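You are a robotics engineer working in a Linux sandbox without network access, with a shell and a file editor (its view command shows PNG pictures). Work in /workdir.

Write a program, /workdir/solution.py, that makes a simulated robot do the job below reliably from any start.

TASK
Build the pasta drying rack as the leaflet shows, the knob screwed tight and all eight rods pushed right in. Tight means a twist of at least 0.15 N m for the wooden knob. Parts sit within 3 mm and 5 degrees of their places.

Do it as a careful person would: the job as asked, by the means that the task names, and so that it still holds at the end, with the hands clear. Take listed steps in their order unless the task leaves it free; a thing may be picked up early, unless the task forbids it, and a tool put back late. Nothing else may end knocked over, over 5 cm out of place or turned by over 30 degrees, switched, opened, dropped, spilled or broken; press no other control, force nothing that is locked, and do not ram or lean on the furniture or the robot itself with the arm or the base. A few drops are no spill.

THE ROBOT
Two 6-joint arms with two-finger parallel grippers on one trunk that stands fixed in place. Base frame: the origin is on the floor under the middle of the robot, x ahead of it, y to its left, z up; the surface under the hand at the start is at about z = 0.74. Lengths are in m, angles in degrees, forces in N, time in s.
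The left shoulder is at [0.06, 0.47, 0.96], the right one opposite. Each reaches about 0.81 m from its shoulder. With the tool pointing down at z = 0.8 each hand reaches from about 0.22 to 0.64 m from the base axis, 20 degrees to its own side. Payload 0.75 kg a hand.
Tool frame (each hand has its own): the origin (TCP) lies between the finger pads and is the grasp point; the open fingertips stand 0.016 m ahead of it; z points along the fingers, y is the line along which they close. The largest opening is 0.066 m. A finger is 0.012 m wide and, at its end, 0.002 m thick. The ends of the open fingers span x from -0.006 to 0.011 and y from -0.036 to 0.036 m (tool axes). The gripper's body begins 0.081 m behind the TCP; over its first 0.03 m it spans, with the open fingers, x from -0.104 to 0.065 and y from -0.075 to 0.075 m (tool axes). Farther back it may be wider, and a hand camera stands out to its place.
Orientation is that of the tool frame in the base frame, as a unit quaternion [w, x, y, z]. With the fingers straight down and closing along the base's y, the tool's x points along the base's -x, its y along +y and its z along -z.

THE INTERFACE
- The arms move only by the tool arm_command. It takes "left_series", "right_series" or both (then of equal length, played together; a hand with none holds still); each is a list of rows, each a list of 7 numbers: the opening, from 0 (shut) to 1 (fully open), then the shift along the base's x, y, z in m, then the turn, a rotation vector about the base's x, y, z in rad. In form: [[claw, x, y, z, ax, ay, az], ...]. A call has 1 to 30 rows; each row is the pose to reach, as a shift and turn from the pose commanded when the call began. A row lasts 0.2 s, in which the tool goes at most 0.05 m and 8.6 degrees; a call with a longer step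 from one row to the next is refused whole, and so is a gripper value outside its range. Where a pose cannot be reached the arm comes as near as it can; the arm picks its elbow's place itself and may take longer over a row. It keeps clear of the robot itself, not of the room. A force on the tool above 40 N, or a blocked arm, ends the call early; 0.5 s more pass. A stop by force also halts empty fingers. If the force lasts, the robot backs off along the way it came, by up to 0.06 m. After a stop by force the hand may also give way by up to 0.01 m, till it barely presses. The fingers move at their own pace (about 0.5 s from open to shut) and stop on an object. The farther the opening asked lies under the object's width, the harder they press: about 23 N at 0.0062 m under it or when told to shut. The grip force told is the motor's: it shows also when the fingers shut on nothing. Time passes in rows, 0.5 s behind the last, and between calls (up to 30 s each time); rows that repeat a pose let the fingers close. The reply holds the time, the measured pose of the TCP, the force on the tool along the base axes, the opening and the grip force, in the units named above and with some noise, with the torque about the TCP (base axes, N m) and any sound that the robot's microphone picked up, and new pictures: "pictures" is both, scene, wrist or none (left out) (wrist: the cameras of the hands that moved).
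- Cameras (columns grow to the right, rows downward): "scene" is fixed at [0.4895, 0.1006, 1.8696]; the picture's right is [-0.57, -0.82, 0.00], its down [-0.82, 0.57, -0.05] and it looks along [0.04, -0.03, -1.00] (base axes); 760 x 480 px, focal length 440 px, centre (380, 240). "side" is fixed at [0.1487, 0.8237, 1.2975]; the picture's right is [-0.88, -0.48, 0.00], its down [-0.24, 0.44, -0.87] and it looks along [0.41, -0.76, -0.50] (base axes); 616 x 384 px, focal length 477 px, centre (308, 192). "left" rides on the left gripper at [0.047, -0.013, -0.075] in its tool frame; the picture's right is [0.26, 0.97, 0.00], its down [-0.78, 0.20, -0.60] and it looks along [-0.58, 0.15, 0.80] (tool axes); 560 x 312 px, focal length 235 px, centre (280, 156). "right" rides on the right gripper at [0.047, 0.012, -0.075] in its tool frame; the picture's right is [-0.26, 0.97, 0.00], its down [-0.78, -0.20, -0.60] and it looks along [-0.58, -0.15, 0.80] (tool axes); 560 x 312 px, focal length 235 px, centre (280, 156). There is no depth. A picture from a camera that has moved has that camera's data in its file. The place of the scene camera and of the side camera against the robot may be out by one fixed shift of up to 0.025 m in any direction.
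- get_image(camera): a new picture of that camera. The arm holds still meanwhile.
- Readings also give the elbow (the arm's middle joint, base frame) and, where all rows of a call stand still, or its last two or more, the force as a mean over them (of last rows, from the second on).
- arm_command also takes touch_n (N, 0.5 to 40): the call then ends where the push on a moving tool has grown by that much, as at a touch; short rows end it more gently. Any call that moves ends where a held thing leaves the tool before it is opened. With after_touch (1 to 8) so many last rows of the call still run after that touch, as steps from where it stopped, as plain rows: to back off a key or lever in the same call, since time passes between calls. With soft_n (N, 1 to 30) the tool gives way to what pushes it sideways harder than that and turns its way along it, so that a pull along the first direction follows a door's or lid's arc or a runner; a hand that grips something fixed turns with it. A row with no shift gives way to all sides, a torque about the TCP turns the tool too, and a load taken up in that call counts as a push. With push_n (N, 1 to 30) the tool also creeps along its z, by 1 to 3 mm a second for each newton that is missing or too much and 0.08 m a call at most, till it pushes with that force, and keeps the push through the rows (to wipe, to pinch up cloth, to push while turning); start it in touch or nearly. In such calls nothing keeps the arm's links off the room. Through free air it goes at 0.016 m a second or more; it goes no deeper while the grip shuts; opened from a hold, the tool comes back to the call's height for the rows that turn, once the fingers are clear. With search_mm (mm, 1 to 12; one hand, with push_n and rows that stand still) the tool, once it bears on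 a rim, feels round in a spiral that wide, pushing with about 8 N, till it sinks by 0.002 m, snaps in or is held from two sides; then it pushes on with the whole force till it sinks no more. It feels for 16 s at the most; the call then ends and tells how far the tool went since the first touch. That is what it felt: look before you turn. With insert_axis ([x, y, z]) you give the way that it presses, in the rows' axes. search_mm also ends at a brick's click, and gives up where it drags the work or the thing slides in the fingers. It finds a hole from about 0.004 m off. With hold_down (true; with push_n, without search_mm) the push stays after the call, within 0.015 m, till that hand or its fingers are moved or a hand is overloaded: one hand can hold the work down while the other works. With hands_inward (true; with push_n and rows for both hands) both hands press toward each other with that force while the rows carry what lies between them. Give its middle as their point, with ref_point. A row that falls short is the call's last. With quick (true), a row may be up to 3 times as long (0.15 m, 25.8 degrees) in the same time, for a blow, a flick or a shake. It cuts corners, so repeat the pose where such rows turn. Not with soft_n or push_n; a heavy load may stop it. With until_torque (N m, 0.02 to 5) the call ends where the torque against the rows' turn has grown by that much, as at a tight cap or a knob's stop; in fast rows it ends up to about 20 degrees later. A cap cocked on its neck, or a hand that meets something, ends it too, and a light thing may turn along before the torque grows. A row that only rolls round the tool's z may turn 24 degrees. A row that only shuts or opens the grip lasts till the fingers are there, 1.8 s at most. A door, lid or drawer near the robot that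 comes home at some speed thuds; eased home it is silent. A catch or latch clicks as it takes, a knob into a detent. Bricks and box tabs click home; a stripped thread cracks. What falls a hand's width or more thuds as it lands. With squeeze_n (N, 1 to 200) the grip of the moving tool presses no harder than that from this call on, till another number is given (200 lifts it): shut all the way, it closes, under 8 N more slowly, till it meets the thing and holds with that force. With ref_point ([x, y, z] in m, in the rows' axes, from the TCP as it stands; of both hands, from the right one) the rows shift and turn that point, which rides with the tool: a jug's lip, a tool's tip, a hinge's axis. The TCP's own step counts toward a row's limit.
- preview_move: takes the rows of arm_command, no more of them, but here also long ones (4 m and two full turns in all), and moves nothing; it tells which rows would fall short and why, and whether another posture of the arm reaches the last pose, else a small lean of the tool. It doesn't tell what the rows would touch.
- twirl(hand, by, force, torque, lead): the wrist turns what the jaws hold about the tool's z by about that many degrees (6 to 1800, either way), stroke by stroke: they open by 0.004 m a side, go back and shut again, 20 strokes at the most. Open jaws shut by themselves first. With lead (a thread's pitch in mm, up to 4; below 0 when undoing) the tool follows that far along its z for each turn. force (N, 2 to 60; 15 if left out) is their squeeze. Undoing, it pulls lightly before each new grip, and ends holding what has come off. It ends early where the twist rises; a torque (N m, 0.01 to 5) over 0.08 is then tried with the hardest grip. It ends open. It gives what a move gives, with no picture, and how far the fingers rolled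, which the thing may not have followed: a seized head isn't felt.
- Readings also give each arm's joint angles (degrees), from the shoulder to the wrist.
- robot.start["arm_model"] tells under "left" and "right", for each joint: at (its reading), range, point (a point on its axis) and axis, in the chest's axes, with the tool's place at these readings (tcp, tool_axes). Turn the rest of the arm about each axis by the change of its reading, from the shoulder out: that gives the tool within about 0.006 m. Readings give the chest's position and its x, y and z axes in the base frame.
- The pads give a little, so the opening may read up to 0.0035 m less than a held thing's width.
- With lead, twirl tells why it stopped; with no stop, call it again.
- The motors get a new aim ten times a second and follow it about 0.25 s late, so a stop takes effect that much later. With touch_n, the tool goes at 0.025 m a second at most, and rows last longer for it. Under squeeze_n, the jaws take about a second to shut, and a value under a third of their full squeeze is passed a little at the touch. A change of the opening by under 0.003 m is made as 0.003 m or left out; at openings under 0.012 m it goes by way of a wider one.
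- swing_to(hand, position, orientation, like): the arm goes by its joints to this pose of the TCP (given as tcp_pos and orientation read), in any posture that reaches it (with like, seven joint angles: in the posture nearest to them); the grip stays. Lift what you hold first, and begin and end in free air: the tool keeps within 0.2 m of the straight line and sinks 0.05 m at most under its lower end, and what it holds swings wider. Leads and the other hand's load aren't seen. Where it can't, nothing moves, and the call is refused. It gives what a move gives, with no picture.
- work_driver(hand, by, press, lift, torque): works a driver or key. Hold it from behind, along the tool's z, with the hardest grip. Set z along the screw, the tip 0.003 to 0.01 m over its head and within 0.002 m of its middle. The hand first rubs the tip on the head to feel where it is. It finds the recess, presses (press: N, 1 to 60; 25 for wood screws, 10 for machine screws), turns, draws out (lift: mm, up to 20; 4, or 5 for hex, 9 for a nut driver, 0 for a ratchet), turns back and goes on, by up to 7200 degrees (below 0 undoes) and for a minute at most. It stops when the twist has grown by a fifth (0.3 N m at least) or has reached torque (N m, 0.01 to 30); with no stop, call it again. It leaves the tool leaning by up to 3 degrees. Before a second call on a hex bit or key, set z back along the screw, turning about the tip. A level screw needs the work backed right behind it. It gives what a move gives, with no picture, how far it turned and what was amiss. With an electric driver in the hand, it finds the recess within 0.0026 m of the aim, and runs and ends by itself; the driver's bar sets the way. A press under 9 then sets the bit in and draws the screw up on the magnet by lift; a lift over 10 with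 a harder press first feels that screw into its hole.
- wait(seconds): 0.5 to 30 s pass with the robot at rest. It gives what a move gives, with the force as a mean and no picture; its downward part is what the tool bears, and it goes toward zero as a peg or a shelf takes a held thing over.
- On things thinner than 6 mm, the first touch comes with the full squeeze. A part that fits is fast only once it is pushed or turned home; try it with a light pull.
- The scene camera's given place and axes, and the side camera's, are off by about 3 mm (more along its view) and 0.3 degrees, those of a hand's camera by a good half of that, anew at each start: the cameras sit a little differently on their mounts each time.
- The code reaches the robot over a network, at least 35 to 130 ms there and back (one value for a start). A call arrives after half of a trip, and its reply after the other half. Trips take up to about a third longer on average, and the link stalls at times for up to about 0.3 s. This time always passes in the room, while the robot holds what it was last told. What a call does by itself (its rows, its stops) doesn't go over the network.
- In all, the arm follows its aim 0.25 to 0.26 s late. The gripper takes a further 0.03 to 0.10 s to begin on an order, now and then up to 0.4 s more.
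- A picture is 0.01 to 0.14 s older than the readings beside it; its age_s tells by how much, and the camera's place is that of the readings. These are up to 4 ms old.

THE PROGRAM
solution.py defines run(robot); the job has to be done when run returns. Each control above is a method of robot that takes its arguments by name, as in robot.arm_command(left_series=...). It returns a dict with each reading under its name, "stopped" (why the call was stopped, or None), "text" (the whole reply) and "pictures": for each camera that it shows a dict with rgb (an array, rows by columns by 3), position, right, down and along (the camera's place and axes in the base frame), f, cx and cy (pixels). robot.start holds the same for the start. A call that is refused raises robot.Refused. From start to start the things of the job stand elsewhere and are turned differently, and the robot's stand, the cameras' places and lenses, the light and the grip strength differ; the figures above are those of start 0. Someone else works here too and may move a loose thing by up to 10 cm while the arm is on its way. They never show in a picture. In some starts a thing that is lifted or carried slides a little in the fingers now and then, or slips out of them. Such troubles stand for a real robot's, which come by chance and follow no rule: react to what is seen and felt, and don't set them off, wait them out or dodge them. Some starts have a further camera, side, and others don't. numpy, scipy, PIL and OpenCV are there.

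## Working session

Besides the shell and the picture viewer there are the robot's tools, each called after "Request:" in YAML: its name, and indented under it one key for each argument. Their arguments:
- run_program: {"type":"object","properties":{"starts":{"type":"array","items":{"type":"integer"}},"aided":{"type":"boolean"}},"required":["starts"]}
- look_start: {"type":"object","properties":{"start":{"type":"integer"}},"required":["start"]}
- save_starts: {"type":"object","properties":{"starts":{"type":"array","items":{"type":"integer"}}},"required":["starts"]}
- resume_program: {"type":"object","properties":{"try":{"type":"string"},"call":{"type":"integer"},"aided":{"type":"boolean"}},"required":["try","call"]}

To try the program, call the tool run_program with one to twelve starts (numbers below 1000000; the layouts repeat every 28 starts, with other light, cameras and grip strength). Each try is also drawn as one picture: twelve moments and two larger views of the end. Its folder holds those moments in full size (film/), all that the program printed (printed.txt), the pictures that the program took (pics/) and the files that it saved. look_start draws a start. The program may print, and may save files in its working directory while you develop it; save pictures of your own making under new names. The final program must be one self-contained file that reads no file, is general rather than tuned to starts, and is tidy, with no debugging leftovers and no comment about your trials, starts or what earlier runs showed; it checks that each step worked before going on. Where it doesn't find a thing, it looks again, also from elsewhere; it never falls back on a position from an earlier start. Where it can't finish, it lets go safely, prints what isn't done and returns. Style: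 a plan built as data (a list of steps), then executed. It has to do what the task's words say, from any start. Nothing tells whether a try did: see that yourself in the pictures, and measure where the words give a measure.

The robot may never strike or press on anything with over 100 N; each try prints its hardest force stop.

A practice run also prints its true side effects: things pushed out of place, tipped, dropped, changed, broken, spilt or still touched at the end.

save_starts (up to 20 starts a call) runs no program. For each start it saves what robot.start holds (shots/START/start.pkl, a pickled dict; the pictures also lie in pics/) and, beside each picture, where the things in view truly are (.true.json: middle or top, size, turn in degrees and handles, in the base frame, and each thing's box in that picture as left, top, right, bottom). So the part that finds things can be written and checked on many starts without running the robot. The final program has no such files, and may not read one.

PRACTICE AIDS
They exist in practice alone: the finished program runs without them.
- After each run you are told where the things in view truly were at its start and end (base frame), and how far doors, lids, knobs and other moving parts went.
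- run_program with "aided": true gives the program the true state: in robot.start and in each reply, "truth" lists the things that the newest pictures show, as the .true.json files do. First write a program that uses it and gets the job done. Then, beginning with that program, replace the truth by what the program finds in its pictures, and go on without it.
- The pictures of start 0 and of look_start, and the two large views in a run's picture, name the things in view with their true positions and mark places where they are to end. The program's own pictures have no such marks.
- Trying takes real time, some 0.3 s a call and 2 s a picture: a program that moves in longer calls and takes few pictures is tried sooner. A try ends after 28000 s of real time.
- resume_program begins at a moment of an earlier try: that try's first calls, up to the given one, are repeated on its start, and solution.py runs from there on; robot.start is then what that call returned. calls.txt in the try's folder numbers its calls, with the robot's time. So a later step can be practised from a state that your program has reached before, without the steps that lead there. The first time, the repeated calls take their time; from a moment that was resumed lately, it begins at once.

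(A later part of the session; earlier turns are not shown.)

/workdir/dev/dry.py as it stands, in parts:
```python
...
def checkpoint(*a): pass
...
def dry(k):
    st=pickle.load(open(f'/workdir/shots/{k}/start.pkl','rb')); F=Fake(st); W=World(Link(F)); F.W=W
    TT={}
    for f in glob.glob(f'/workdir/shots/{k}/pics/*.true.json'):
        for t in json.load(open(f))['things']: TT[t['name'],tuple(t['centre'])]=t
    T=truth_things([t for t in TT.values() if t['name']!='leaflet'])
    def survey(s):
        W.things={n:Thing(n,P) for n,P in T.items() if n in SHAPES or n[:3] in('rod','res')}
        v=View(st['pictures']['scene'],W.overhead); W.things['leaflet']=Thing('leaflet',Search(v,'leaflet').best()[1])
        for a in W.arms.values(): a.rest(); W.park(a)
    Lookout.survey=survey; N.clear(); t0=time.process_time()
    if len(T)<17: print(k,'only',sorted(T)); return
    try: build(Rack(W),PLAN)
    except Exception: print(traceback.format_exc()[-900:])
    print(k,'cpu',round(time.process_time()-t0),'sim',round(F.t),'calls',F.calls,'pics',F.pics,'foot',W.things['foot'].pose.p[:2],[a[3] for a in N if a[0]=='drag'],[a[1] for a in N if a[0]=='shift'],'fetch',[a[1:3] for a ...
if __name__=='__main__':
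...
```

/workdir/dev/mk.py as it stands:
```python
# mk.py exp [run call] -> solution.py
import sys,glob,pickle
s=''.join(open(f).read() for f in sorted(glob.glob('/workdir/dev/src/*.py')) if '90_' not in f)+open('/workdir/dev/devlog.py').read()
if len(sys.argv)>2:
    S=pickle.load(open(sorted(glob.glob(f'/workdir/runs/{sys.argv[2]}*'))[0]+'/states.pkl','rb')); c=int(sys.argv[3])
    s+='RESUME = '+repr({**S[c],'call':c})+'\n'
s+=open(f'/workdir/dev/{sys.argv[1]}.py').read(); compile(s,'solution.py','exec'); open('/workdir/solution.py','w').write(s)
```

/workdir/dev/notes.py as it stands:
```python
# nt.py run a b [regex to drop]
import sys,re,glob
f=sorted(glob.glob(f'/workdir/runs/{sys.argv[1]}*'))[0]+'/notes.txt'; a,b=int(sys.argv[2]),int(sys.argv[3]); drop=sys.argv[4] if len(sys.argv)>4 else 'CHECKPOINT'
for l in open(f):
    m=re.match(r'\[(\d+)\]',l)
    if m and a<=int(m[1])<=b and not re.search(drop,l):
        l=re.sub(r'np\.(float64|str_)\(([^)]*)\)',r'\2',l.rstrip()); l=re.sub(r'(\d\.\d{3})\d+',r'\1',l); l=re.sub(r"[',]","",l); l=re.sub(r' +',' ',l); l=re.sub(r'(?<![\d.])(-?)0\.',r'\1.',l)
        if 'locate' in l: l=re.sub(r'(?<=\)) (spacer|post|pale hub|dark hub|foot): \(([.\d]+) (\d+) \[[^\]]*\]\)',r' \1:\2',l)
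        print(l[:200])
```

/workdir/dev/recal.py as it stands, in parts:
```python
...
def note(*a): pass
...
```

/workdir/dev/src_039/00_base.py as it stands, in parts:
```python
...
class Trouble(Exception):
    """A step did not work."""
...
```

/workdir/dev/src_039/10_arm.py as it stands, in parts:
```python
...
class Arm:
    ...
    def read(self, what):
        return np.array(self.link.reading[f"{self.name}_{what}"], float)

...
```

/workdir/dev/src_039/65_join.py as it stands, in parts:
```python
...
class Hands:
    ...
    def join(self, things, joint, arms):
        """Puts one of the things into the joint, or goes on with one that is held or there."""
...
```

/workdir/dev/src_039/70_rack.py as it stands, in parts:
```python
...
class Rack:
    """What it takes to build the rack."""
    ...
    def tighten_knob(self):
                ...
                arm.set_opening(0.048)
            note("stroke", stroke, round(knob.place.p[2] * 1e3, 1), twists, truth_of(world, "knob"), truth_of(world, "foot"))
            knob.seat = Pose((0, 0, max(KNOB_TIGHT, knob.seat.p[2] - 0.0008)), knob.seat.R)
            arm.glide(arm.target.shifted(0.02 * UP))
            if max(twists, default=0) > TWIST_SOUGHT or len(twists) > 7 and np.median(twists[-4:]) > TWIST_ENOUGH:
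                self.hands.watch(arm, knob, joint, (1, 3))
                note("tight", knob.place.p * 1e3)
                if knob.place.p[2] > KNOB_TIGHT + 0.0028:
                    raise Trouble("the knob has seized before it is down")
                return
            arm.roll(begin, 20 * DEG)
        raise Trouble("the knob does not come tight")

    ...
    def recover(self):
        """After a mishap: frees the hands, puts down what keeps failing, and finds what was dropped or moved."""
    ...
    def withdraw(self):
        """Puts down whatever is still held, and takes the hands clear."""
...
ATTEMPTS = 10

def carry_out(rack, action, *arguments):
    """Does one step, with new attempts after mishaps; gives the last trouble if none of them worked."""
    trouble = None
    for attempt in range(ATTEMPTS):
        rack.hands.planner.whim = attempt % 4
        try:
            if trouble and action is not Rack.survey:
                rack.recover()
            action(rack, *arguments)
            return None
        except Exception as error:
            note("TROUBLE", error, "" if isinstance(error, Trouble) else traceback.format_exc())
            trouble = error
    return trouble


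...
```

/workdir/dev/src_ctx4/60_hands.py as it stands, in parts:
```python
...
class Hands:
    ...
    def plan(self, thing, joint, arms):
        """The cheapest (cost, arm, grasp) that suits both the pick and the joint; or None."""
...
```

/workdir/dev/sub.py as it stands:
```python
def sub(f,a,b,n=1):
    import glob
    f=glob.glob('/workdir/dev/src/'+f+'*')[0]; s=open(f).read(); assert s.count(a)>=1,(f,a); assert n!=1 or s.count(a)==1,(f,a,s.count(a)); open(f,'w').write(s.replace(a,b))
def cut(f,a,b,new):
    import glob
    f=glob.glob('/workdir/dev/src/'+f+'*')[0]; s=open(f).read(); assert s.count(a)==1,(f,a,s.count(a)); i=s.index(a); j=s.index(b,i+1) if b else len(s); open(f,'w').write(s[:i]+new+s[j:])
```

Request:
run_program:
  starts: [272,273,274,275,276,277,278,279,280,281,282,283]
  aided: true

```text
start 272: the program ran to its end; ended at 1828 s after 957 calls; force stops 0; side effects: none; picture: runs/039_start272/film.png
truly, at the start (base frame, m): marble foot middle [0.593, 0.068, 0.752], turned 126.0 degrees; square post middle [0.687, 0.382, 0.886], turned -83.0 degrees; pale hub middle [0.376, 0.037, 0.753], turned 38.0 degrees; green spacer middle [0.435, -0.039, 0.751], turned -24.0 degrees; dark hub middle [0.766, 0.534, 0.753], turned 119.0 degrees; rod middle [0.469, 0.388, 0.76], turned -105.0 degrees; rod middle [0.458, 0.349, 0.76], turned -105.0 degrees; rod middle [0.448, 0.31, 0.76], turned -105.0 degrees; rod middle [0.437, 0.272, 0.76], turned -105.0 degrees; rod middle [0.544, -0.156, 0.76], turned -93.0 degrees; rod middle [0.542, -0.196, 0.76], turned -93.0 degrees; rod middle [0.54, -0.236, 0.76], turned -93.0 degrees; rod middle [0.537, -0.276, 0.76], turned -93.0 degrees; wooden knob middle [0.673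, -0.316, 0.755], turned -82.0 degrees; rod rest middle [0.453, 0.33, 0.749], turned -105.0 degrees; rod rest middle [0.541, -0.216, 0.749], turned -93.0 degrees
truly, at the end (base frame, m): marble foot middle [0.331, 0.09, 0.752], turned 123.0 degrees; square post middle [0.331, 0.09, 0.88], turned 123.0 degrees; pale hub middle [0.331, 0.089, 0.942], turned -147.0 degrees; green spacer middle [0.331, 0.09, 0.966], turned 123.0 degrees; dark hub middle [0.331, 0.089, 0.99], turned 78.0 degrees; rod middle [0.235, 0.11, 0.986], turned -103.0 degrees; rod middle [0.352, 0.186, 0.986], turned 168.0 degrees; rod middle [0.415, 0.142, 0.938], turned 123.0 degrees; rod middle [0.277, 0.172, 0.938], turned -148.0 degrees; rod middle [0.384, 0.007, 0.938], turned 32.0 degrees; rod middle [0.247, 0.039, 0.939], turned -61.0 degrees; rod middle [0.311, -0.007, 0.986], turned -12.0 degrees; rod middle [0.427, 0.069, 0.986], turned 71.0 degrees; wooden knob middle [0.331, 0.09, 1.018], turned -86.0 degrees; rod rest middle [0.453, 0.33, 0.749], turned -106.0 degrees
The rack is built.

start 273: the program ran to its end; ended at 1799 s after 982 calls; force stops 0; side effects: none; picture: runs/039_start273/film.png
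truly, at the start (base frame, m): marble foot middle [0.454, 0.031, 0.752], turned 100.0 degrees; square post middle [0.661, 0.225, 0.886], turned -106.0 degrees; pale hub middle [0.608, 0.029, 0.753], turned -100.0 degrees; green spacer middle [0.551, -0.506, 0.751], turned -32.0 degrees; dark hub middle [0.686, 0.336, 0.753], turned -12.0 degrees; rod middle [0.412, 0.3, 0.76], turned -86.0 degrees; rod middle [0.415, 0.26, 0.76], turned -86.0 degrees; rod middle [0.418, 0.22, 0.76], turned -86.0 degrees; rod middle [0.421, 0.181, 0.76], turned -86.0 degrees; rod middle [0.545, -0.185, 0.76], turned -79.0 degrees; rod middle [0.553, -0.224, 0.76], turned -79.0 degrees; rod middle [0.561, -0.264, 0.76], turned -79.0 degrees; rod middle [0.569, -0.303, 0.76], turned -79.0 degrees; wooden knob middle [0.622, -0.526, 0.755], turned 140.0 degrees; rod rest middle [0.417, 0.24, 0.749], turned -86.0 degrees; rod rest middle [0.557, -0.244, 0.749], turned -79.0 degrees
truly, at the end (base frame, m): marble foot middle [0.321, -0.077, 0.752], turned 93.0 degrees; square post middle [0.321, -0.077, 0.88], turned -177.0 degrees; pale hub middle [0.321, -0.077, 0.942], turned -178.0 degrees; green spacer middle [0.321, -0.077, 0.966], turned -87.0 degrees; dark hub middle [0.321, -0.077, 0.99], turned -42.0 degrees; rod middle [0.248, -0.011, 0.986], turned 48.0 degrees; rod middle [0.388, -0.005, 0.986], turned -42.0 degrees; rod middle [0.419, -0.073, 0.938], turned 3.0 degrees; rod middle [0.318, 0.021, 0.938], turned 2.0 degrees; rod middle [0.325, -0.175, 0.938], turned 2.0 degrees; rod middle [0.223, -0.081, 0.938], turned -88.0 degrees; rod middle [0.254, -0.149, 0.986], turned -43.0 degrees; rod middle [0.395, -0.142, 0.987], turned 48.0 degrees; wooden knob middle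 [0.321, -0.077, 1.018], turned -150.0 degrees
The rack is built.

start 274: the program ran to its end; ended at 1640 s after 872 calls; force stops 0; side effects: none; picture: runs/039_start274/film.png
truly, at the start (base frame, m): marble foot middle [0.401, -0.042, 0.752], turned -22.0 degrees; square post middle [0.663, 0.269, 0.886], turned -65.0 degrees; pale hub middle [0.645, -0.372, 0.753], turned -170.0 degrees; green spacer middle [0.509, -0.438, 0.751], turned -67.0 degrees; dark hub middle [0.436, 0.164, 0.753], turned -155.0 degrees; rod middle [0.451, 0.363, 0.76], turned -87.0 degrees; rod middle [0.453, 0.323, 0.76], turned -87.0 degrees; rod middle [0.455, 0.283, 0.76], turned -87.0 degrees; rod middle [0.458, 0.244, 0.76], turned -87.0 degrees; rod middle [0.419, -0.238, 0.76], turned -70.0 degrees; rod middle [0.433, -0.275, 0.76], turned -70.0 degrees; rod middle [0.447, -0.313, 0.76], turned -70.0 degrees; rod middle [0.461, -0.35, 0.76], turned -70.0 degrees; wooden knob middle [0.75, -0.425, 0.755], turned 118.0 degrees; rod rest middle [0.44, -0.294, 0.749], turned -70.0 degrees; rod rest middle [0.454, 0.303, 0.749], turned -87.0 degrees
truly, at the end (base frame, m): marble foot middle [0.311, -0.075, 0.752], turned -21.0 degrees; square post middle [0.311, -0.075, 0.88], turned -111.0 degrees; pale hub middle [0.311, -0.075, 0.942], turned 159.0 degrees; green spacer middle [0.311, -0.075, 0.966], turned 159.0 degrees; dark hub middle [0.311, -0.075, 0.99], turned 114.0 degrees; rod middle [0.401, -0.036, 0.986], turned 114.0 degrees; rod middle [0.268, 0.014, 0.986], turned -148.0 degrees; rod middle [0.219, -0.041, 0.938], turned -111.0 degrees; rod middle [0.347, 0.016, 0.939], turned 158.0 degrees; rod middle [0.275, -0.167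, 0.938], turned -21.0 degrees; rod middle [0.404, -0.109, 0.938], turned 69.0 degrees; rod middle [0.352, -0.165, 0.986], turned 25.0 degrees; rod middle [0.222, -0.115, 0.986], turned -65.0 degrees; wooden knob middle [0.311, -0.075, 1.018], turned 151.0 degrees; rod rest middle [0.455, 0.302, 0.749], turned -87.0 degrees; rod rest middle [0.439, -0.292, 0.749], turned -70.0 degrees
The rack is built.

start 275: the program ran to its end; ended at 1799 s after 897 calls; force stops 0; side effects: none; picture: runs/039_start275/film.png
truly, at the start (base frame, m): marble foot middle [0.45, 0.011, 0.752], turned 103.0 degrees; square post middle [0.651, 0.288, 0.886], turned -79.0 degrees; pale hub middle [0.678, -0.143, 0.753], turned -133.0 degrees; green spacer middle [0.547, -0.187, 0.751], turned 98.0 degrees; dark hub middle [0.637, 0.054, 0.753], turned 122.0 degrees; rod middle [0.509, 0.387, 0.76], turned -118.0 degrees; rod middle [0.491, 0.352, 0.76], turned -118.0 degrees; rod middle [0.472, 0.317, 0.76], turned -118.0 degrees; rod middle [0.453, 0.281, 0.76], turned -118.0 degrees; rod middle [0.398, -0.135, 0.76], turned -110.0 degrees; rod middle [0.384, -0.172, 0.76], turned -110.0 degrees; rod middle [0.371, -0.21, 0.76], turned -110.0 degrees; rod middle [0.357, -0.248, 0.76], turned -110.0 degrees; wooden knob middle [0.601, -0.346, 0.755], turned 19.0 degrees; rod rest middle [0.377, -0.191, 0.749], turned -110.0 degrees; rod rest middle [0.481, 0.334, 0.749], turned -118.0 degrees
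truly, at the end (base frame, m): marble foot middle [0.319, 0.071, 0.752], turned 105.0 degrees; square post middle [0.32, 0.071, 0.88], turned -75.0 degrees; pale hub middle [0.32, 0.071, 0.942], turned -77.0 degrees; green spacer middle [0.319, 0.071, 0.966], turned 105.0 degrees; dark hub middle [0.32, 0.071, 0.99], turned 59.0 degrees; rod middle [0.237, 0.124, 0.986], turned -122.0 degrees; rod middle [0.371, 0.155, 0.986], turned 149.0 degrees; rod middle [0.415, 0.096, 0.938], turned 112.0 degrees; rod middle [0.297, 0.167, 0.939], turned -165.0 degrees; rod middle [0.342, -0.024, 0.938], turned 13.0 degrees; rod middle [0.224, 0.05, 0.938], turned 103.0 degrees; rod middle [0.268, -0.013, 0.986], turned 149.0 degrees; rod middle [0.405, 0.022, 0.986], turned -121.0 degrees; wooden knob middle [0.32, 0.071, 1.018], turned 21.0 degrees; rod rest middle [0.481, 0.334, 0.749], turned -118.0 degrees
The rack is built.

start 276: the program ran to its end; ended at 1812 s after 953 calls; force stops 0; side effects: none; picture: runs/039_start276/film.png
truly, at the start (base frame, m): marble foot middle [0.514, -0.046, 0.752], turned -21.0 degrees; square post middle [0.665, 0.252, 0.886], turned -81.0 degrees; pale hub middle [0.576, -0.317, 0.753], turned 83.0 degrees; green spacer middle [0.688, -0.347, 0.751], turned 89.0 degrees; dark hub middle [0.434, 0.142, 0.753], turned -133.0 degrees; rod middle [0.436, 0.378, 0.76], turned -80.0 degrees; rod middle [0.443, 0.338, 0.76], turned -80.0 degrees; rod middle [0.45, 0.299, 0.76], turned -80.0 degrees; rod middle [0.457, 0.259, 0.76], turned -80.0 degrees; rod middle [0.392, -0.212, 0.76], turned -82.0 degrees; rod middle [0.398, -0.251, 0.76], turned -82.0 degrees; rod middle [0.403, -0.291, 0.76], turned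 -82.0 degrees; rod middle [0.408, -0.331, 0.76], turned -82.0 degrees; wooden knob middle [0.492, -0.422, 0.755], turned -115.0 degrees; rod rest middle [0.4, -0.271, 0.749], turned -82.0 degrees; rod rest middle [0.446, 0.318, 0.749], turned -80.0 degrees
truly, at the end (base frame, m): marble foot middle [0.318, -0.077, 0.752], turned -25.0 degrees; square post middle [0.318, -0.077, 0.88], turned 155.0 degrees; pale hub middle [0.318, -0.077, 0.942], turned -25.0 degrees; green spacer middle [0.318, -0.077, 0.966], turned 65.0 degrees; dark hub middle [0.318, -0.077, 0.99], turned -70.0 degrees; rod middle [0.41, -0.044, 0.987], turned 111.0 degrees; rod middle [0.282, 0.014, 0.986], turned -152.0 degrees; rod middle [0.228, -0.038, 0.938], turned 65.0 degrees; rod middle [0.36, 0.012, 0.938], turned -24.0 degrees; rod middle [0.278, -0.167, 0.938], turned -25.0 degrees; rod middle [0.408, -0.117, 0.938], turned 66.0 degrees; rod middle [0.352, -0.17, 0.986], turned 20.0 degrees; rod middle [0.226, -0.111, 0.988], turned -69.0 degrees; wooden knob middle [0.318, -0.077, 1.018], turned 168.0 degrees; rod rest middle [0.446, 0.319, 0.749], turned -80.0 degrees; rod rest middle [0.4, -0.271, 0.749], turned -82.0 degrees
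The rack is built.

start 277: the program ran to its end; ended at 1490 s after 776 calls; force stops 0; side effects: none; picture: runs/039_start277/film.png
truly, at the start (base frame, m): marble foot middle [0.468, -0.093, 0.752], turned 90.0 degrees; square post middle [0.523, 0.126, 0.886], turned -101.0 degrees; pale hub middle [0.696, -0.38, 0.753], turned 150.0 degrees; green spacer middle [0.651, -0.153, 0.751], turned -2.0 degrees; dark hub middle [0.657, 0.266, 0.753], turned -88.0 degrees; rod middle [0.493, 0.353, 0.76], turned -111.0 degrees; rod middle [0.479, 0.315, 0.76], turned -111.0 degrees; rod middle [0.465, 0.278, 0.76], turned -111.0 degrees; rod middle [0.451, 0.24, 0.76], turned -111.0 degrees; rod middle [0.429, -0.244, 0.76], turned -107.0 degrees; rod middle [0.418, -0.283, 0.76], turned -107.0 degrees; rod middle [0.406, -0.321, 0.76], turned -107.0 degrees; rod middle [0.395, -0.359, 0.76], turned -107.0 degrees; wooden knob middle [0.509, -0.454, 0.755], turned -35.0 degrees; rod rest middle [0.412, -0.302, 0.749], turned -107.0 degrees; post holder middle [0.523, 0.126, 0.755], turned -101.0 degrees
truly, at the end (base frame, m): marble foot middle [0.296, -0.071, 0.752], turned 89.0 degrees; square post middle [0.296, -0.071, 0.88], turned -91.0 degrees; pale hub middle [0.296, -0.072, 0.942], turned 179.0 degrees; green spacer middle [0.296, -0.071, 0.966], turned 89.0 degrees; dark hub middle [0.296, -0.072, 0.99], turned -136.0 degrees; rod middle [0.368, -0.004, 0.986], turned 136.0 degrees; rod middle [0.227, -0.001, 0.986], turned -136.0 degrees; rod middle [0.197, -0.071, 0.938], turned -91.0 degrees; rod middle [0.298, 0.027, 0.938], turned 179.0 degrees; rod middle [0.296, -0.17, 0.939], turned -1.0 degrees; rod middle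 [0.395, -0.072, 0.938], turned -91.0 degrees; rod middle [0.365, -0.142, 0.986], turned -136.0 degrees; rod middle [0.226, -0.141, 0.987], turned 133.0 degrees; wooden knob middle [0.296, -0.071, 1.018], turned -171.0 degrees; rod rest middle [0.409, -0.312, 0.749], turned -106.0 degrees; rod rest middle [0.47, 0.292, 0.749], turned -111.0 degrees
The rack is built.

start 278: the program ran to its end; ended at 1570 s after 769 calls; force stops 0; side effects: none; picture: runs/039_start278/film.png
truly, at the start (base frame, m): marble foot middle [0.413, 0.031, 0.752], turned -73.0 degrees; square post middle [0.681, 0.244, 0.886], turned -55.0 degrees; pale hub middle [0.623, 0.013, 0.753], turned 111.0 degrees; green spacer middle [0.572, -0.116, 0.751], turned 68.0 degrees; dark hub middle [0.777, 0.401, 0.753], turned -60.0 degrees; rod middle [0.421, 0.317, 0.76], turned -97.0 degrees; rod middle [0.416, 0.278, 0.76], turned -97.0 degrees; rod middle [0.412, 0.238, 0.76], turned -97.0 degrees; rod middle [0.407, 0.198, 0.76], turned -97.0 degrees; rod middle [0.458, -0.198, 0.76], turned -82.0 degrees; rod middle [0.464, -0.237, 0.76], turned -82.0 degrees; rod middle [0.469, -0.277, 0.76], turned -82.0 degrees; rod middle [0.474, -0.317, 0.76], turned -82.0 degrees; wooden knob middle [0.49, -0.478, 0.755], turned 171.0 degrees; rod rest middle [0.466, -0.257, 0.749], turned -82.0 degrees; rod rest middle [0.414, 0.258, 0.749], turned -97.0 degrees
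truly, at the end (base frame, m): marble foot middle [0.32, -0.073, 0.752], turned -76.0 degrees; square post middle [0.32, -0.072, 0.88], turned -76.0 degrees; pale hub middle [0.32, -0.073, 0.942], turned -166.0 degrees; green spacer middle [0.32, -0.072, 0.966], turned 104.0 degrees; dark hub middle [0.32, -0.073, 0.99], turned -122.0 degrees; rod middle [0.235, -0.023, 0.987], turned -121.0 degrees; rod middle [0.373, 0.01, 0.986], turned 149.0 degrees; rod middle [0.415, -0.049, 0.938], turned 16.0 degrees; rod middle [0.299, 0.023, 0.938], turned 13.0 degrees; rod middle [0.343, -0.168, 0.938], turned 14.0 degrees; rod middle [0.224, -0.096, 0.938], turned -76.0 degrees; rod middle [0.27, -0.157, 0.986], turned -31.0 degrees; rod middle [0.403, -0.124, 0.987], turned 57.0 degrees; wooden knob middle [0.32, -0.072, 1.018], turned -64.0 degrees; rod rest middle [0.414, 0.257, 0.749], turned -96.0 degrees
The rack is built.

start 279: the program ran to its end; ended at 1714 s after 916 calls; force stops 0; side effects: none; picture: runs/039_start279/film.png
truly, at the start (base frame, m): marble foot middle [0.511, -0.006, 0.752], turned -157.0 degrees; square post middle [0.695, 0.253, 0.886], turned -97.0 degrees; pale hub middle [0.524, -0.216, 0.753], turned -57.0 degrees; green spacer middle [0.64, -0.115, 0.751], turned -7.0 degrees; dark hub middle [0.458, 0.154, 0.753], turned 94.0 degrees; rod middle [0.438, 0.379, 0.76], turned -65.0 degrees; rod middle [0.454, 0.343, 0.76], turned -65.0 degrees; rod middle [0.471, 0.306, 0.76], turned -65.0 degrees; rod middle [0.488, 0.27, 0.76], turned -65.0 degrees; rod middle [0.336, -0.178, 0.76], turned -68.0 degrees; rod middle [0.351, -0.215, 0.76], turned -68.0 degrees; rod middle [0.366, -0.252, 0.76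], turned -68.0 degrees; rod middle [0.381, -0.29, 0.76], turned -68.0 degrees; wooden knob middle [0.718, -0.424, 0.755], turned 68.0 degrees; rod rest middle [0.358, -0.234, 0.749], turned -68.0 degrees; rod rest middle [0.463, 0.325, 0.749], turned -65.0 degrees
truly, at the end (base frame, m): marble foot middle [0.324, 0.075, 0.752], turned -161.0 degrees; square post middle [0.324, 0.075, 0.88], turned -71.0 degrees; pale hub middle [0.324, 0.075, 0.942], turned 108.0 degrees; green spacer middle [0.325, 0.075, 0.966], turned 19.0 degrees; dark hub middle [0.324, 0.075, 0.99], turned -26.0 degrees; rod middle [0.236, 0.119, 0.986], turned -116.0 degrees; rod middle [0.369, 0.163, 0.986], turned -26.0 degrees; rod middle [0.418, 0.105, 0.938], turned -72.0 degrees; rod middle [0.295, 0.169, 0.938], turned 11.0 degrees; rod middle [0.357, -0.018, 0.938], turned 18.0 degrees; rod middle [0.231, 0.043, 0.938], turned -64.0 degrees; rod middle [0.279, -0.012, 0.986], turned -27.0 degrees; rod middle [0.412, 0.031, 0.987], turned 62.0 degrees; wooden knob middle [0.324, 0.075, 1.018], turned 125.0 degrees; rod rest middle [0.462, 0.326, 0.749], turned -65.0 degrees; rod rest middle [0.358, -0.234, 0.749], turned -68.0 degrees
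The rack is built.

start 280: the program ran to its end; ended at 1736 s after 904 calls; force stops 0; side effects: none; picture: runs/039_start280/film.png
truly, at the start (base frame, m): marble foot middle [0.481, 0.09, 0.752], turned 59.0 degrees; square post middle [0.816, 0.268, 0.886], turned -117.0 degrees; pale hub middle [0.668, 0.109, 0.753], turned -173.0 degrees; green spacer middle [0.557, -0.363, 0.751], turned 119.0 degrees; dark hub middle [0.697, 0.429, 0.753], turned -40.0 degrees; rod middle [0.529, 0.435, 0.76], turned -93.0 degrees; rod middle [0.527, 0.395, 0.76], turned -93.0 degrees; rod middle [0.525, 0.355, 0.76], turned -93.0 degrees; rod middle [0.523, 0.315, 0.76], turned -93.0 degrees; rod middle [0.559, -0.163, 0.76], turned -113.0 degrees; rod middle [0.544, -0.2, 0.76], turned -113.0 degrees; rod middle [0.528, -0.237, 0.76], turned -113.0 degrees; rod middle [0.513, -0.274, 0.76], turned -113.0 degrees; wooden knob middle [0.765, -0.37, 0.755], turned -179.0 degrees; rod rest middle [0.536, -0.218, 0.749], turned -113.0 degrees; rod rest middle [0.526, 0.375, 0.749], turned -93.0 degrees
truly, at the end (base frame, m): marble foot middle [0.322, 0.082, 0.752], turned 58.0 degrees; square post middle [0.322, 0.082, 0.88], turned 148.0 degrees; pale hub middle [0.322, 0.081, 0.942], turned 147.0 degrees; green spacer middle [0.322, 0.082, 0.966], turned 58.0 degrees; dark hub middle [0.322, 0.081, 0.99], turned 12.0 degrees; rod middle [0.418, 0.101, 0.987], turned 102.0 degrees; rod middle [0.302, 0.178, 0.986], turned -168.0 degrees; rod middle [0.239, 0.135, 0.938], turned -123.0 degrees; rod middle [0.378, 0.163, 0.938], turned 146.0 degrees; rod middle [0.267, 0.0, 0.939], turned -34.0 degrees; rod middle [0.405, 0.028,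 0.938], turned 54.0 degrees; rod middle [0.346, -0.014, 0.986], turned 13.0 degrees; rod middle [0.226, 0.059, 0.988], turned 104.0 degrees; wooden knob middle [0.322, 0.082, 1.018], turned -145.0 degrees; rod rest middle [0.526, 0.374, 0.749], turned -93.0 degrees
The rack is built.

start 281: the program ran to its end; ended at 1920 s after 999 calls; force stops 0; side effects: none; picture: runs/039_start281/film.png
truly, at the start (base frame, m): marble foot middle [0.53, 0.114, 0.752], turned 89.0 degrees; square post middle [0.706, 0.257, 0.886], turned -73.0 degrees; pale hub middle [0.519, -0.107, 0.753], turned 54.0 degrees; green spacer middle [0.562, -0.26, 0.751], turned 4.0 degrees; dark hub middle [0.582, 0.349, 0.753], turned -105.0 degrees; rod middle [0.41, 0.355, 0.76], turned -81.0 degrees; rod middle [0.416, 0.315, 0.76], turned -81.0 degrees; rod middle [0.422, 0.276, 0.76], turned -81.0 degrees; rod middle [0.428, 0.236, 0.76], turned -81.0 degrees; rod middle [0.392, -0.238, 0.76], turned -108.0 degrees; rod middle [0.38, -0.276, 0.76], turned -108.0 degrees; rod middle [0.368, -0.314, 0.76], turned -108.0 degrees; rod middle [0.355, -0.352, 0.76], turned -108.0 degrees; wooden knob middle [0.682, -0.498, 0.755], turned -16.0 degrees; rod rest middle [0.374, -0.295, 0.749], turned -108.0 degrees; rod rest middle [0.419, 0.295, 0.749], turned -81.0 degrees
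truly, at the end (base frame, m): marble foot middle [0.296, 0.068, 0.752], turned 85.0 degrees; square post middle [0.296, 0.068, 0.88], turned 175.0 degrees; pale hub middle [0.296, 0.068, 0.942], turned 175.0 degrees; green spacer middle [0.296, 0.068, 0.966], turned -5.0 degrees; dark hub middle [0.296, 0.068, 0.99], turned 130.0 degrees; rod middle [0.372, 0.13, 0.986], turned 130.0 degrees; rod middle [0.233, 0.144, 0.986], turned -140.0 degrees; rod middle [0.198, 0.075, 0.938], turned -95.0 degrees; rod middle [0.305, 0.166, 0.939], turned -6.0 degrees; rod middle [0.285, -0.03, 0.938], turned 175.0 degrees; rod middle [0.394, 0.06, 0.938], turned 177.0 degrees; rod middle [0.359, -0.007, 0.986], turned -141.0 degrees; rod middle [0.22, 0.005, 0.986], turned 130.0 degrees; wooden knob middle [0.296, 0.068, 1.018], turned 63.0 degrees; rod rest middle [0.374, -0.293, 0.749], turned -107.0 degrees; rod rest middle [0.419, 0.296, 0.749], turned -82.0 degrees
The rack is built.

start 282: the program ran to its end; ended at 1857 s after 989 calls; force stops 0; side effects: none; picture: runs/039_start282/film.png
truly, at the start (base frame, m): marble foot middle [0.376, 0.097, 0.752], turned 90.0 degrees; square post middle [0.789, 0.274, 0.886], turned -80.0 degrees; pale hub middle [0.541, 0.068, 0.753], turned 116.0 degrees; green spacer middle [0.643, -0.374, 0.751], turned 167.0 degrees; dark hub middle [0.522, 0.425, 0.753], turned -30.0 degrees; rod middle [0.442, 0.331, 0.76], turned -94.0 degrees; rod middle [0.44, 0.291, 0.76], turned -94.0 degrees; rod middle [0.437, 0.251, 0.76], turned -94.0 degrees; rod middle [0.434, 0.211, 0.76], turned -94.0 degrees; rod middle [0.479, -0.184, 0.76], turned -103.0 degrees; rod middle [0.47, -0.223, 0.76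], turned -103.0 degrees; rod middle [0.461, -0.262, 0.76], turned -103.0 degrees; rod middle [0.452, -0.301, 0.76], turned -103.0 degrees; wooden knob middle [0.771, -0.317, 0.755], turned -101.0 degrees; rod rest middle [0.466, -0.242, 0.749], turned -103.0 degrees; rod rest middle [0.438, 0.271, 0.749], turned -94.0 degrees
truly, at the end (base frame, m): marble foot middle [0.376, 0.097, 0.752], turned 90.0 degrees; square post middle [0.377, 0.097, 0.88], turned -180.0 degrees; pale hub middle [0.377, 0.097, 0.942], turned 179.0 degrees; green spacer middle [0.376, 0.097, 0.966], turned 180.0 degrees; dark hub middle [0.377, 0.097, 0.99], turned -46.0 degrees; rod middle [0.447, 0.165, 0.987], turned 135.0 degrees; rod middle [0.308, 0.167, 0.986], turned -135.0 degrees; rod middle [0.279, 0.1, 0.938], turned -99.0 degrees; rod middle [0.376, 0.195, 0.938], turned 0.0 degrees; rod middle [0.377, -0.002, 0.939], turned 180.0 degrees; rod middle [0.475, 0.094, 0.938], turned -1.0 degrees; rod middle [0.447, 0.028, 0.986], turned 45.0 degrees; rod middle [0.306, 0.028, 0.987], turned 135.0 degrees; wooden knob middle [0.377, 0.097, 1.018], turned -63.0 degrees; rod rest middle [0.438, 0.271, 0.749], turned -94.0 degrees
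The rack is built.

start 283: the program ran to its end; ended at 1721 s after 878 calls; force stops 0; side effects: none; picture: runs/039_start283/film.png
truly, at the start (base frame, m): marble foot middle [0.565, 0.004, 0.752], turned 44.0 degrees; square post middle [0.641, 0.239, 0.886], turned -85.0 degrees; pale hub middle [0.498, -0.156, 0.753], turned -96.0 degrees; green spacer middle [0.405, -0.161, 0.751], turned -121.0 degrees; dark hub middle [0.463, 0.453, 0.753], turned -73.0 degrees; rod middle [0.392, 0.307, 0.76], turned -92.0 degrees; rod middle [0.391, 0.267, 0.76], turned -92.0 degrees; rod middle [0.39, 0.227, 0.76], turned -92.0 degrees; rod middle [0.389, 0.187, 0.76], turned -92.0 degrees; rod middle [0.526, -0.274, 0.76], turned -80.0 degrees; rod middle [0.533, -0.313, 0.76], turned -80.0 degrees; rod middle [0.541, -0.353, 0.76], turned -80.0 degrees; rod middle [0.548, -0.392, 0.76], turned -80.0 degrees; wooden knob middle [0.701, -0.498, 0.755], turned 122.0 degrees; rod rest middle [0.391, 0.247, 0.749], turned -92.0 degrees; rod rest middle [0.537, -0.333, 0.749], turned -80.0 degrees
truly, at the end (base frame, m): marble foot middle [0.347, -0.089, 0.752], turned 46.0 degrees; square post middle [0.347, -0.089, 0.88], turned -135.0 degrees; pale hub middle [0.347, -0.089, 0.942], turned -45.0 degrees; green spacer middle [0.347, -0.089, 0.966], turned -135.0 degrees; dark hub middle [0.347, -0.089, 0.99], turned -90.0 degrees; rod middle [0.445, -0.088, 0.986], turned -83.0 degrees; rod middle [0.348, 0.01, 0.986], turned -180.0 degrees; rod middle [0.417, -0.02, 0.938], turned -44.0 degrees; rod middle [0.277, -0.02, 0.939], turned 45.0 degrees; rod middle [0.417, -0.158, 0.938], turned 45.0 degrees; rod middle [0.277, -0.158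, 0.938], turned -42.0 degrees; rod middle [0.35, -0.188, 0.986], turned 1.0 degrees; rod middle [0.249, -0.088, 0.986], turned -90.0 degrees; wooden knob middle [0.347, -0.089, 1.018], turned 107.0 degrees; rod rest middle [0.391, 0.245, 0.749], turned -92.0 degrees
The rack is built.
```

```bash
cd /workdir; for d in runs/039_start*; do echo "== ${d: -3} $(grep -c 'enter' $d/notes.txt) enters; tight: $(grep -E '\] stroke' $d/notes.txt | tail -1 | sed 's/np.float64//g' | cut -c1-150)"; grep -E 'TROUBLE' $d/notes.txt | cut -c1-140; done; cat dev/creep.py | head -30
```

```text
== 272 22 enters; tight: [449] stroke 7 239.1 [(0.25), (0.31)] ([0.331, 0.09, 1.018], -87.0, 0) ([0.331, 0.09, 0.752], 123.0, 0)
== 273 24 enters; tight: [466] stroke 0 239.5 [(0.29)] ([0.321, -0.077, 1.018], -151.0, 0) ([0.321, -0.077, 0.752], 93.0, 0)
[440] TROUBLE the right arm was stopped in row 1 (right hand): the held thing left the tool; the commanded pose is now the measured one 
== 274 23 enters; tight: [393] stroke 7 239.7 [(0.32)] ([0.313, -0.074, 1.018], 148.0, 0) ([0.313, -0.074, 0.752], -22.0, 0)
== 275 24 enters; tight: [374] stroke 7 238.8 [(0.25), (0.28), (0.32)] ([0.319, 0.071, 1.018], 19.0, 0) ([0.319, 0.071, 0.752], 105.0, 0)
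== 276 25 enters; tight: [391] stroke 7 239.5 [(0.29)] ([0.319, -0.078, 1.018], 166.0, 0) ([0.319, -0.077, 0.752], -25.0, 0)
== 277 19 enters; tight: [397] stroke 7 239.4 [(0.27), (0.35)] ([0.296, -0.07, 1.018], -173.0, 0) ([0.296, -0.071, 0.752], 89.0, 0)
[195] TROUBLE the dark hub is not where it was 
== 278 18 enters; tight: [413] stroke 7 239.1 [(0.29)] ([0.32, -0.073, 1.018], -65.0, 0) ([0.32, -0.073, 0.752], -76.0, 0)
[116] TROUBLE the fingers have no room at the pale hub 
== 279 22 enters; tight: [455] stroke 7 239.1 [(0.36)] ([0.325, 0.075, 1.018], 124.0, 0) ([0.324, 0.075, 0.752], -161.0, 0)
[78] TROUBLE the foot did not come along 
== 280 19 enters; tight: [435] stroke 7 239.1 [(0.29)] ([0.321, 0.082, 1.018], -146.0, 0) ([0.321, 0.082, 0.752], 58.0, 0)
== 281 30 enters; tight: [473] stroke 7 238.9 [(0.2), (0.27), (0.32)] ([0.296, 0.066, 1.018], 63.0, 0) ([0.297, 0.066, 0.752], 86.0, 0)
== 282 26 enters; tight: [384] stroke 7 238.9 [(0.27), (0.27), (0.29)] ([0.376, 0.097, 1.018], -65.0, 0) ([0.376, 0.097, 0.752], 90.0, 0)
== 283 20 enters; tight: [426] stroke 7 239.4 [(0.21), (0.13), (0.2), (0.31)] ([0.347, -0.089, 1.018], 105.0, 0) ([0.347, -0.089, 0.752], 46.0, 0)
[84] TROUBLE the foot did not come along 
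import sys,pickle,glob,numpy as np
for d in sorted(glob.glob(f'/workdir/runs/{sys.argv[1]}*')):
    L=pickle.load(open(d+'/log.pkl','rb')); S={}
    tt=0
    for i,(n,k,r) in enumerate(L):
        tt=r.get('time_s',tt)
        T=r.get('truth') or []
        hubs={t['name']:np.array(t['centre']) for t in T if 'hub' in t['name'] and t['centre'][2]>.9}
        for t in T:
            if t['name']=='rod':
                c=np.array(t['centre'])
                for h,p in hubs.items():
                    v=c-p
                    if abs(v[2])<.008 and .095<np.hypot(*v[:2])<.104:
                        key=(h[0],int(round((np.degrees(np.arctan2(v[1],v[0]))-[x for x in T if x['name']==h][0]['yaw'])/90))%4)
                        S.setdefault(key,[]).append((tt,np.hypot(*v[:2])*1e3,v[2]*1e3))
    print(d[-8:])
    for k,v in sorted(S.items(),key=lambda kv:kv[1][0][0]):
        v=np.array(v); t0=v[0,0]
        b=[(v[(v[:,0]>t0+a)&(v[:,0]<=t0+b),1]) for a,b in((15,100),(100,300),(300,600),(600,1000),(1000,1500),(1500,2500),(2500,9000))]
        print('  ',k,round(t0),' '.join('%.1f'%np.mean(x) if len(x) else '  - ' for x in b))
```

```bash
cd /workdir; cat > /tmp/t.py <<'E'
import glob,re,numpy as np
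for d in sorted(glob.glob('/workdir/runs/03[6-9]_start*')):
    s=open(d+'/notes.txt').read().replace('np.float64','')
    t=[(m[1],float(m[2])) for m in re.finditer(r'\] turn -?\d+ (True|False) \(?([\d.]+)',s)]
    free=[x for a,x in t if a=='False']
    st=re.findall(r'\] stroke (\d+) ([\d.]+) \[(.*?)\] ',s)
    if not st: continue
    last=[float(x) for x in re.findall(r'[\d.]+',st[-1][2])]
    print(d[-12:].replace('_start',' '),'free med %.2f max %.2f'%(np.median(free),np.sort(free)[-2]),'last',last,'net %.2f'%(max(last or [0])-np.median(free)), [x for a,x in t if a=='True'])
E
python3 /tmp/t.py; python3 dev/notes.py 039_start273 425 467 'CHECKPOINT|locate|settle'
```

```text
036 236 free med 0.04 max 0.08 last [0.36] net 0.32 [0.0]
036 237 free med 0.05 max 0.09 last [0.32] net 0.27 [0.07]
036 238 free med 0.05 max 0.07 last [0.27, 0.25, 0.27, 0.22, 0.11, 0.16, 0.33] net 0.28 [0.0]
036 239 free med 0.05 max 0.10 last [0.25, 0.31] net 0.26 [0.04]
036 240 free med 0.05 max 0.09 last [0.18, 0.33] net 0.28 [0.03]
036 241 free med 0.03 max 0.08 last [0.3] net 0.27 [0.03]
036 242 free med 0.05 max 0.10 last [0.38] net 0.33 [0.02]
036 243 free med 0.04 max 0.08 last [0.25, 0.33] net 0.29 [0.0, 0.05]
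036 244 free med 0.04 max 0.08 last [0.3] net 0.26 [0.02]
036 245 free med 0.05 max 0.11 last [0.29] net 0.24 [0.01]
036 246 free med 0.04 max 0.09 last [0.18, 0.18, 0.25, 0.29] net 0.25 [0.02]
036 247 free med 0.04 max 0.10 last [0.29] net 0.25 [0.03]
037 249 free med 0.04 max 0.08 last [0.27, 0.35] net 0.31 [0.04]
037 250 free med 0.04 max 0.10 last [0.3] net 0.26 [0.01]
037 251 free med 0.05 max 0.09 last [0.31] net 0.26 [0.0]
037 252 free med 0.05 max 0.10 last [0.31] net 0.26 [0.04]
037 253 free med 0.05 max 0.10 last [0.28, 0.33] net 0.28 [0.04]
037 254 free med 0.04 max 0.08 last [0.16, 0.21, 0.2, 0.28, 0.37] net 0.33 [0.05]
037 255 free med 0.03 max 0.08 last [0.31] net 0.28 [0.01]
037 256 free med 0.05 max 0.08 last [0.25, 0.32] net 0.27 [0.02, 0.06]
037 257 free med 0.05 max 0.09 last [0.28, 0.28, 0.34] net 0.29 [0.01]
037 258 free med 0.05 max 0.09 last [0.26, 0.31] net 0.26 [0.03]
037 259 free med 0.04 max 0.09 last [0.24, 0.39] net 0.35 [0.01]
038 260 free med 0.05 max 0.09 last [0.2, 0.42] net 0.37 [0.05]
038 261 free med 0.04 max 0.09 last [0.29] net 0.25 [0.01]
038 262 free med 0.04 max 0.09 last [0.32] net 0.28 [0.04]
038 263 free med 0.04 max 0.10 last [0.23, 0.31] net 0.27 [0.05]
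038 264 free med 0.04 max 0.09 last [0.2, 0.11, 0.16, 0.23, 0.27, 0.23, 0.23, 0.21] net 0.23 [0.03]
038 265 free med 0.05 max 0.08 last [0.31] net 0.26 [0.02]
038 266 free med 0.05 max 0.09 last [0.3] net 0.25 [0.01]
038 267 free med 0.04 max 0.07 last [0.19, 0.43] net 0.39 [0.01]
038 268 free med 0.05 max 0.10 last [0.3] net 0.25 [0.01]
038 269 free med 0.03 max 0.10 last [0.32] net 0.29 [0.03]
038 270 free med 0.05 max 0.09 last [0.25, 0.28, 0.3] net 0.25 [0.04]
038 271 free med 0.05 max 0.08 last [0.27, 0.3] net 0.25 [0.0]
039 272 free med 0.05 max 0.09 last [0.25, 0.31] net 0.26 [0.02]
039 273 free med 0.04 max 0.10 last [0.29] net 0.25 [0.03, 0.06]
039 274 free med 0.04 max 0.08 last [0.32] net 0.28 [0.04]
039 275 free med 0.04 max 0.08 last [0.25, 0.28, 0.32] net 0.28 [0.0]
039 276 free med 0.04 max 0.08 last [0.29] net 0.25 [0.01]
039 277 free med 0.04 max 0.07 last [0.27, 0.35] net 0.31 [0.06]
039 278 free med 0.03 max 0.08 last [0.29] net 0.26 [0.01]
039 279 free med 0.05 max 0.09 last [0.36] net 0.31 [0.05]
039 280 free med 0.05 max 0.10 last [0.29] net 0.24 [0.02]
039 281 free med 0.05 max 0.09 last [0.2, 0.27, 0.32] net 0.27 [0.0]
039 282 free med 0.04 max 0.11 last [0.27, 0.27, 0.29] net 0.25 [0.02]
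039 283 free med 0.05 max 0.07 last [0.21, 0.13, 0.2, 0.31] net 0.26 [0.01]
[426] turn -99 False .13
[427] STOP arm_command stopped in row 5 (right hand): the torque grew by the amount asked; the commanded pose is now the measured one
[428] turn -75 True .03
[438] STOP arm_command stopped in row 1 (right hand): the held thing left the tool; the commanded pose is now the measured one
[440] TROUBLE the right arm was stopped in row 1 (right hand): the held thing left the tool; the commanded pose is now the measured one
[450] review foot 1.57
[453] vantage left 2.2 ([.0 .0] False -4 193 .0 False)
[463] STOP arm_command stopped in row 3 (right hand): the torque grew by the amount asked; the commanded pose is now the measured one
[464] turn -143 True .06
[466] stroke 0 239.5 [.29] ([.321 -.077 1.018] -151.0 0) ([.321 -.077 .752] 93.0 0)
```

```bash
cd /workdir/dev; cat > /tmp/e4.py <<'E'
from sub import *
cut('70','def carry_out(',None,'''def carry_out(rack, title, action, *arguments):
    """Does one step, with new attempts after mishaps; tells whether it worked."""
    for attempt in range(ATTEMPTS):
        rack.hands.planner.whim = attempt % 4
        try:
            if attempt and action is not Rack.survey:
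                rack.recover()
            action(rack, *arguments)
            return True
        except Exception as error:
            note("TROUBLE", error, "" if isinstance(error, Trouble) else traceback.format_exc())
            print(f"Mishap in the step '{title}': {str(error).split(';')[0]}.")
    return False


def build(rack, plan):
    for index, step in enumerate(plan):
        note("STEP", step[0], rack.world.link.reading["time_s"], round(time.process_time()))
        if not carry_out(rack, *step):
            print("Not done: " + "; ".join(title for title, *_ in plan[index:]) + ".")
            break
        checkpoint(rack.world, step[0])
    else:
        print("The rack is built.")
    rack.withdraw()
''')
sub('70','''                    raise Trouble("the knob has seized before it is down")
''','''                    raise Trouble("the knob has seized before it is down")
                print(f"The knob is down, with a twist of {max(twists):.2f} N m as read at the wrist.")
''')
E
PYTHONPATH=. python3 /tmp/e4.py; cd ..; grep -n carry_out dev/*.py | cut -c1-150; python3 dev/notes.py 039_start278 100 125 'CHECKPOINT|locate|settle|review' | head -20;  python3 dev/notes.py 039_start279 44 82 'CHECKPOINT|settle|review' | head -30; python3 dev/notes.py 039_start283 50 86 'CHECKPOINT|settle|review' | tail -12
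```

```text
dev/dry2.py:22:            tr=carry_out(rack,*step)
dev/dry2.py:26:        else: carry_out(rack,*step)
dev/dry3.py:18:        tr=carry_out(rack,*step)
[100] entered True -7.2 1.0 1.1 ([.321 -.073 .892] -76.0 0)
[102] pushed 5 [-.01 .76 .15] ([.321 -.072 .88] -75.0 1)
[107] shortfall post [.02 .14 .53] True ([.32 -.073 .88] -75.0 0) ([.32 -.073 .752] -76.0 0)
[107] STEP slide the pale hub onto the post 283.7 52
[108] fetch pale hub 6.7 right [ . -27.13 20.98] 50
[116] TROUBLE the fingers have no room at the pale hub
[45] locate [left] 1.5 {dark hub: (.72 153 [.6 1.1 -.6 .0 .1 .1])}
[47] locate [left] 1.5 {dark hub: (.83 170 [-.1 .9 .4 .1 -.0 -.0])}
[49] locate [left] .7 {dark hub: (.83 196 [-.2 -.8 -.2 .1 -.0 .1])}
[50] closed dark hub 59.5 21.0 [-.63 1.38 -1.08] ([.457 .157 .753] 95.0 0)
[52] locate [left] 1.0 {dark hub: (.8 167 [-.2 -.5 -1.0 .5 .9 .0])}
[52] put down dark hub [.28 .26 .74] 0 ([.456 .154 .806] 95.0 1)
[60] drag left [[.508 -.008] [.484 .002] [.461 .012] [.437 .022] [.413 .032] [.39 .042] [.366 .052] [.342 .062] [.319 .072]] []
[64] locate [left] 2 {foot: (.96 148 [-.5 -.3 .2 .0 .0 -.0])}
[74] locate [left] 2 {foot: (.16 15 [-1.3 -.3 -.6 .1 -.0 -.6])}
[78] locate [left] 5 {foot: (.22 53 [41.1 -10.4 -.1 .0 .0 3.4])}
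[78] locate [left] 15 {foot: (.21 52 [41.8 -9.6 .6 -.0 -.1 1.5])}
[78] TROUBLE the foot did not come along
[71] locate [right] 2 {foot: (.99 57 [.5 -.1 .0 -.2 .2 .0])}
[73] dragged [.55 .01 .77] [ 2.17 -3.31 .68] ([.555 .006 .752] 43.0 0)
[74] dragged [.53 .01 .77] [-3.57 .07 2.51] ([.538 .019 .752] 43.0 0)
[75] dragged [.52 .02 .78] [ 6.26 -6.82 2.37] ([.535 .021 .752] 43.0 0)
[76] dragged [.51 .03 .78] [ 1.37 -2.78 2.21] ([.517 .033 .752] 42.0 0)
[77] dragged [.47 . .78] [-1.32 -1.98 2.02] ([.472 .005 .752] 43.0 0)
[78] dragged [ .43 -.02 .78] [-2.85 1.64 3.59] ([.44 -.019 .752] 46.0 0)
[79] dragged [ .38 -.06 .78] [-4.91 -1. 3.87] ([.44 -.019 .752] 46.0 0)
[80] dragged [ .34 -.09 .78] [-15.39 -9.33 -15.72] ([.44 -.019 .752] 46.0 0)
[84] locate [right] 5 {foot: (.32 57 [10.2 -28.8 .7 -.1 -.0 1.1])}
[84] locate [right] 15 {foot: (.13 22 [-.2 -.5 -.2 -.1 .0 .3])}
[84] TROUBLE the foot did not come along
```

```bash
cd /workdir; sed -i 's/tr=carry_out(rack,\*step)/tr=not carry_out(rack,"step",*step)/; s/else: carry_out(rack,\*step)/else: carry_out(rack,"step",*step)/' dev/dry2.py dev/dry3.py; OMP_NUM_THREADS=1 python3 dev/dry.py 8 9 | cut -c1-150; python3 dev/mk.py full; cp -r dev/src dev/src_040
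```

```text
The knob is down, with a twist of 0.30 N m as read at the wrist.
The rack is built.
8 cpu 22 sim 918 calls 369 pics 235 foot [0.32 0.07] [[]] [] fetch [] vant (9.3,[.3,.0,.0],50,-12,231,1.4,False) set()
```

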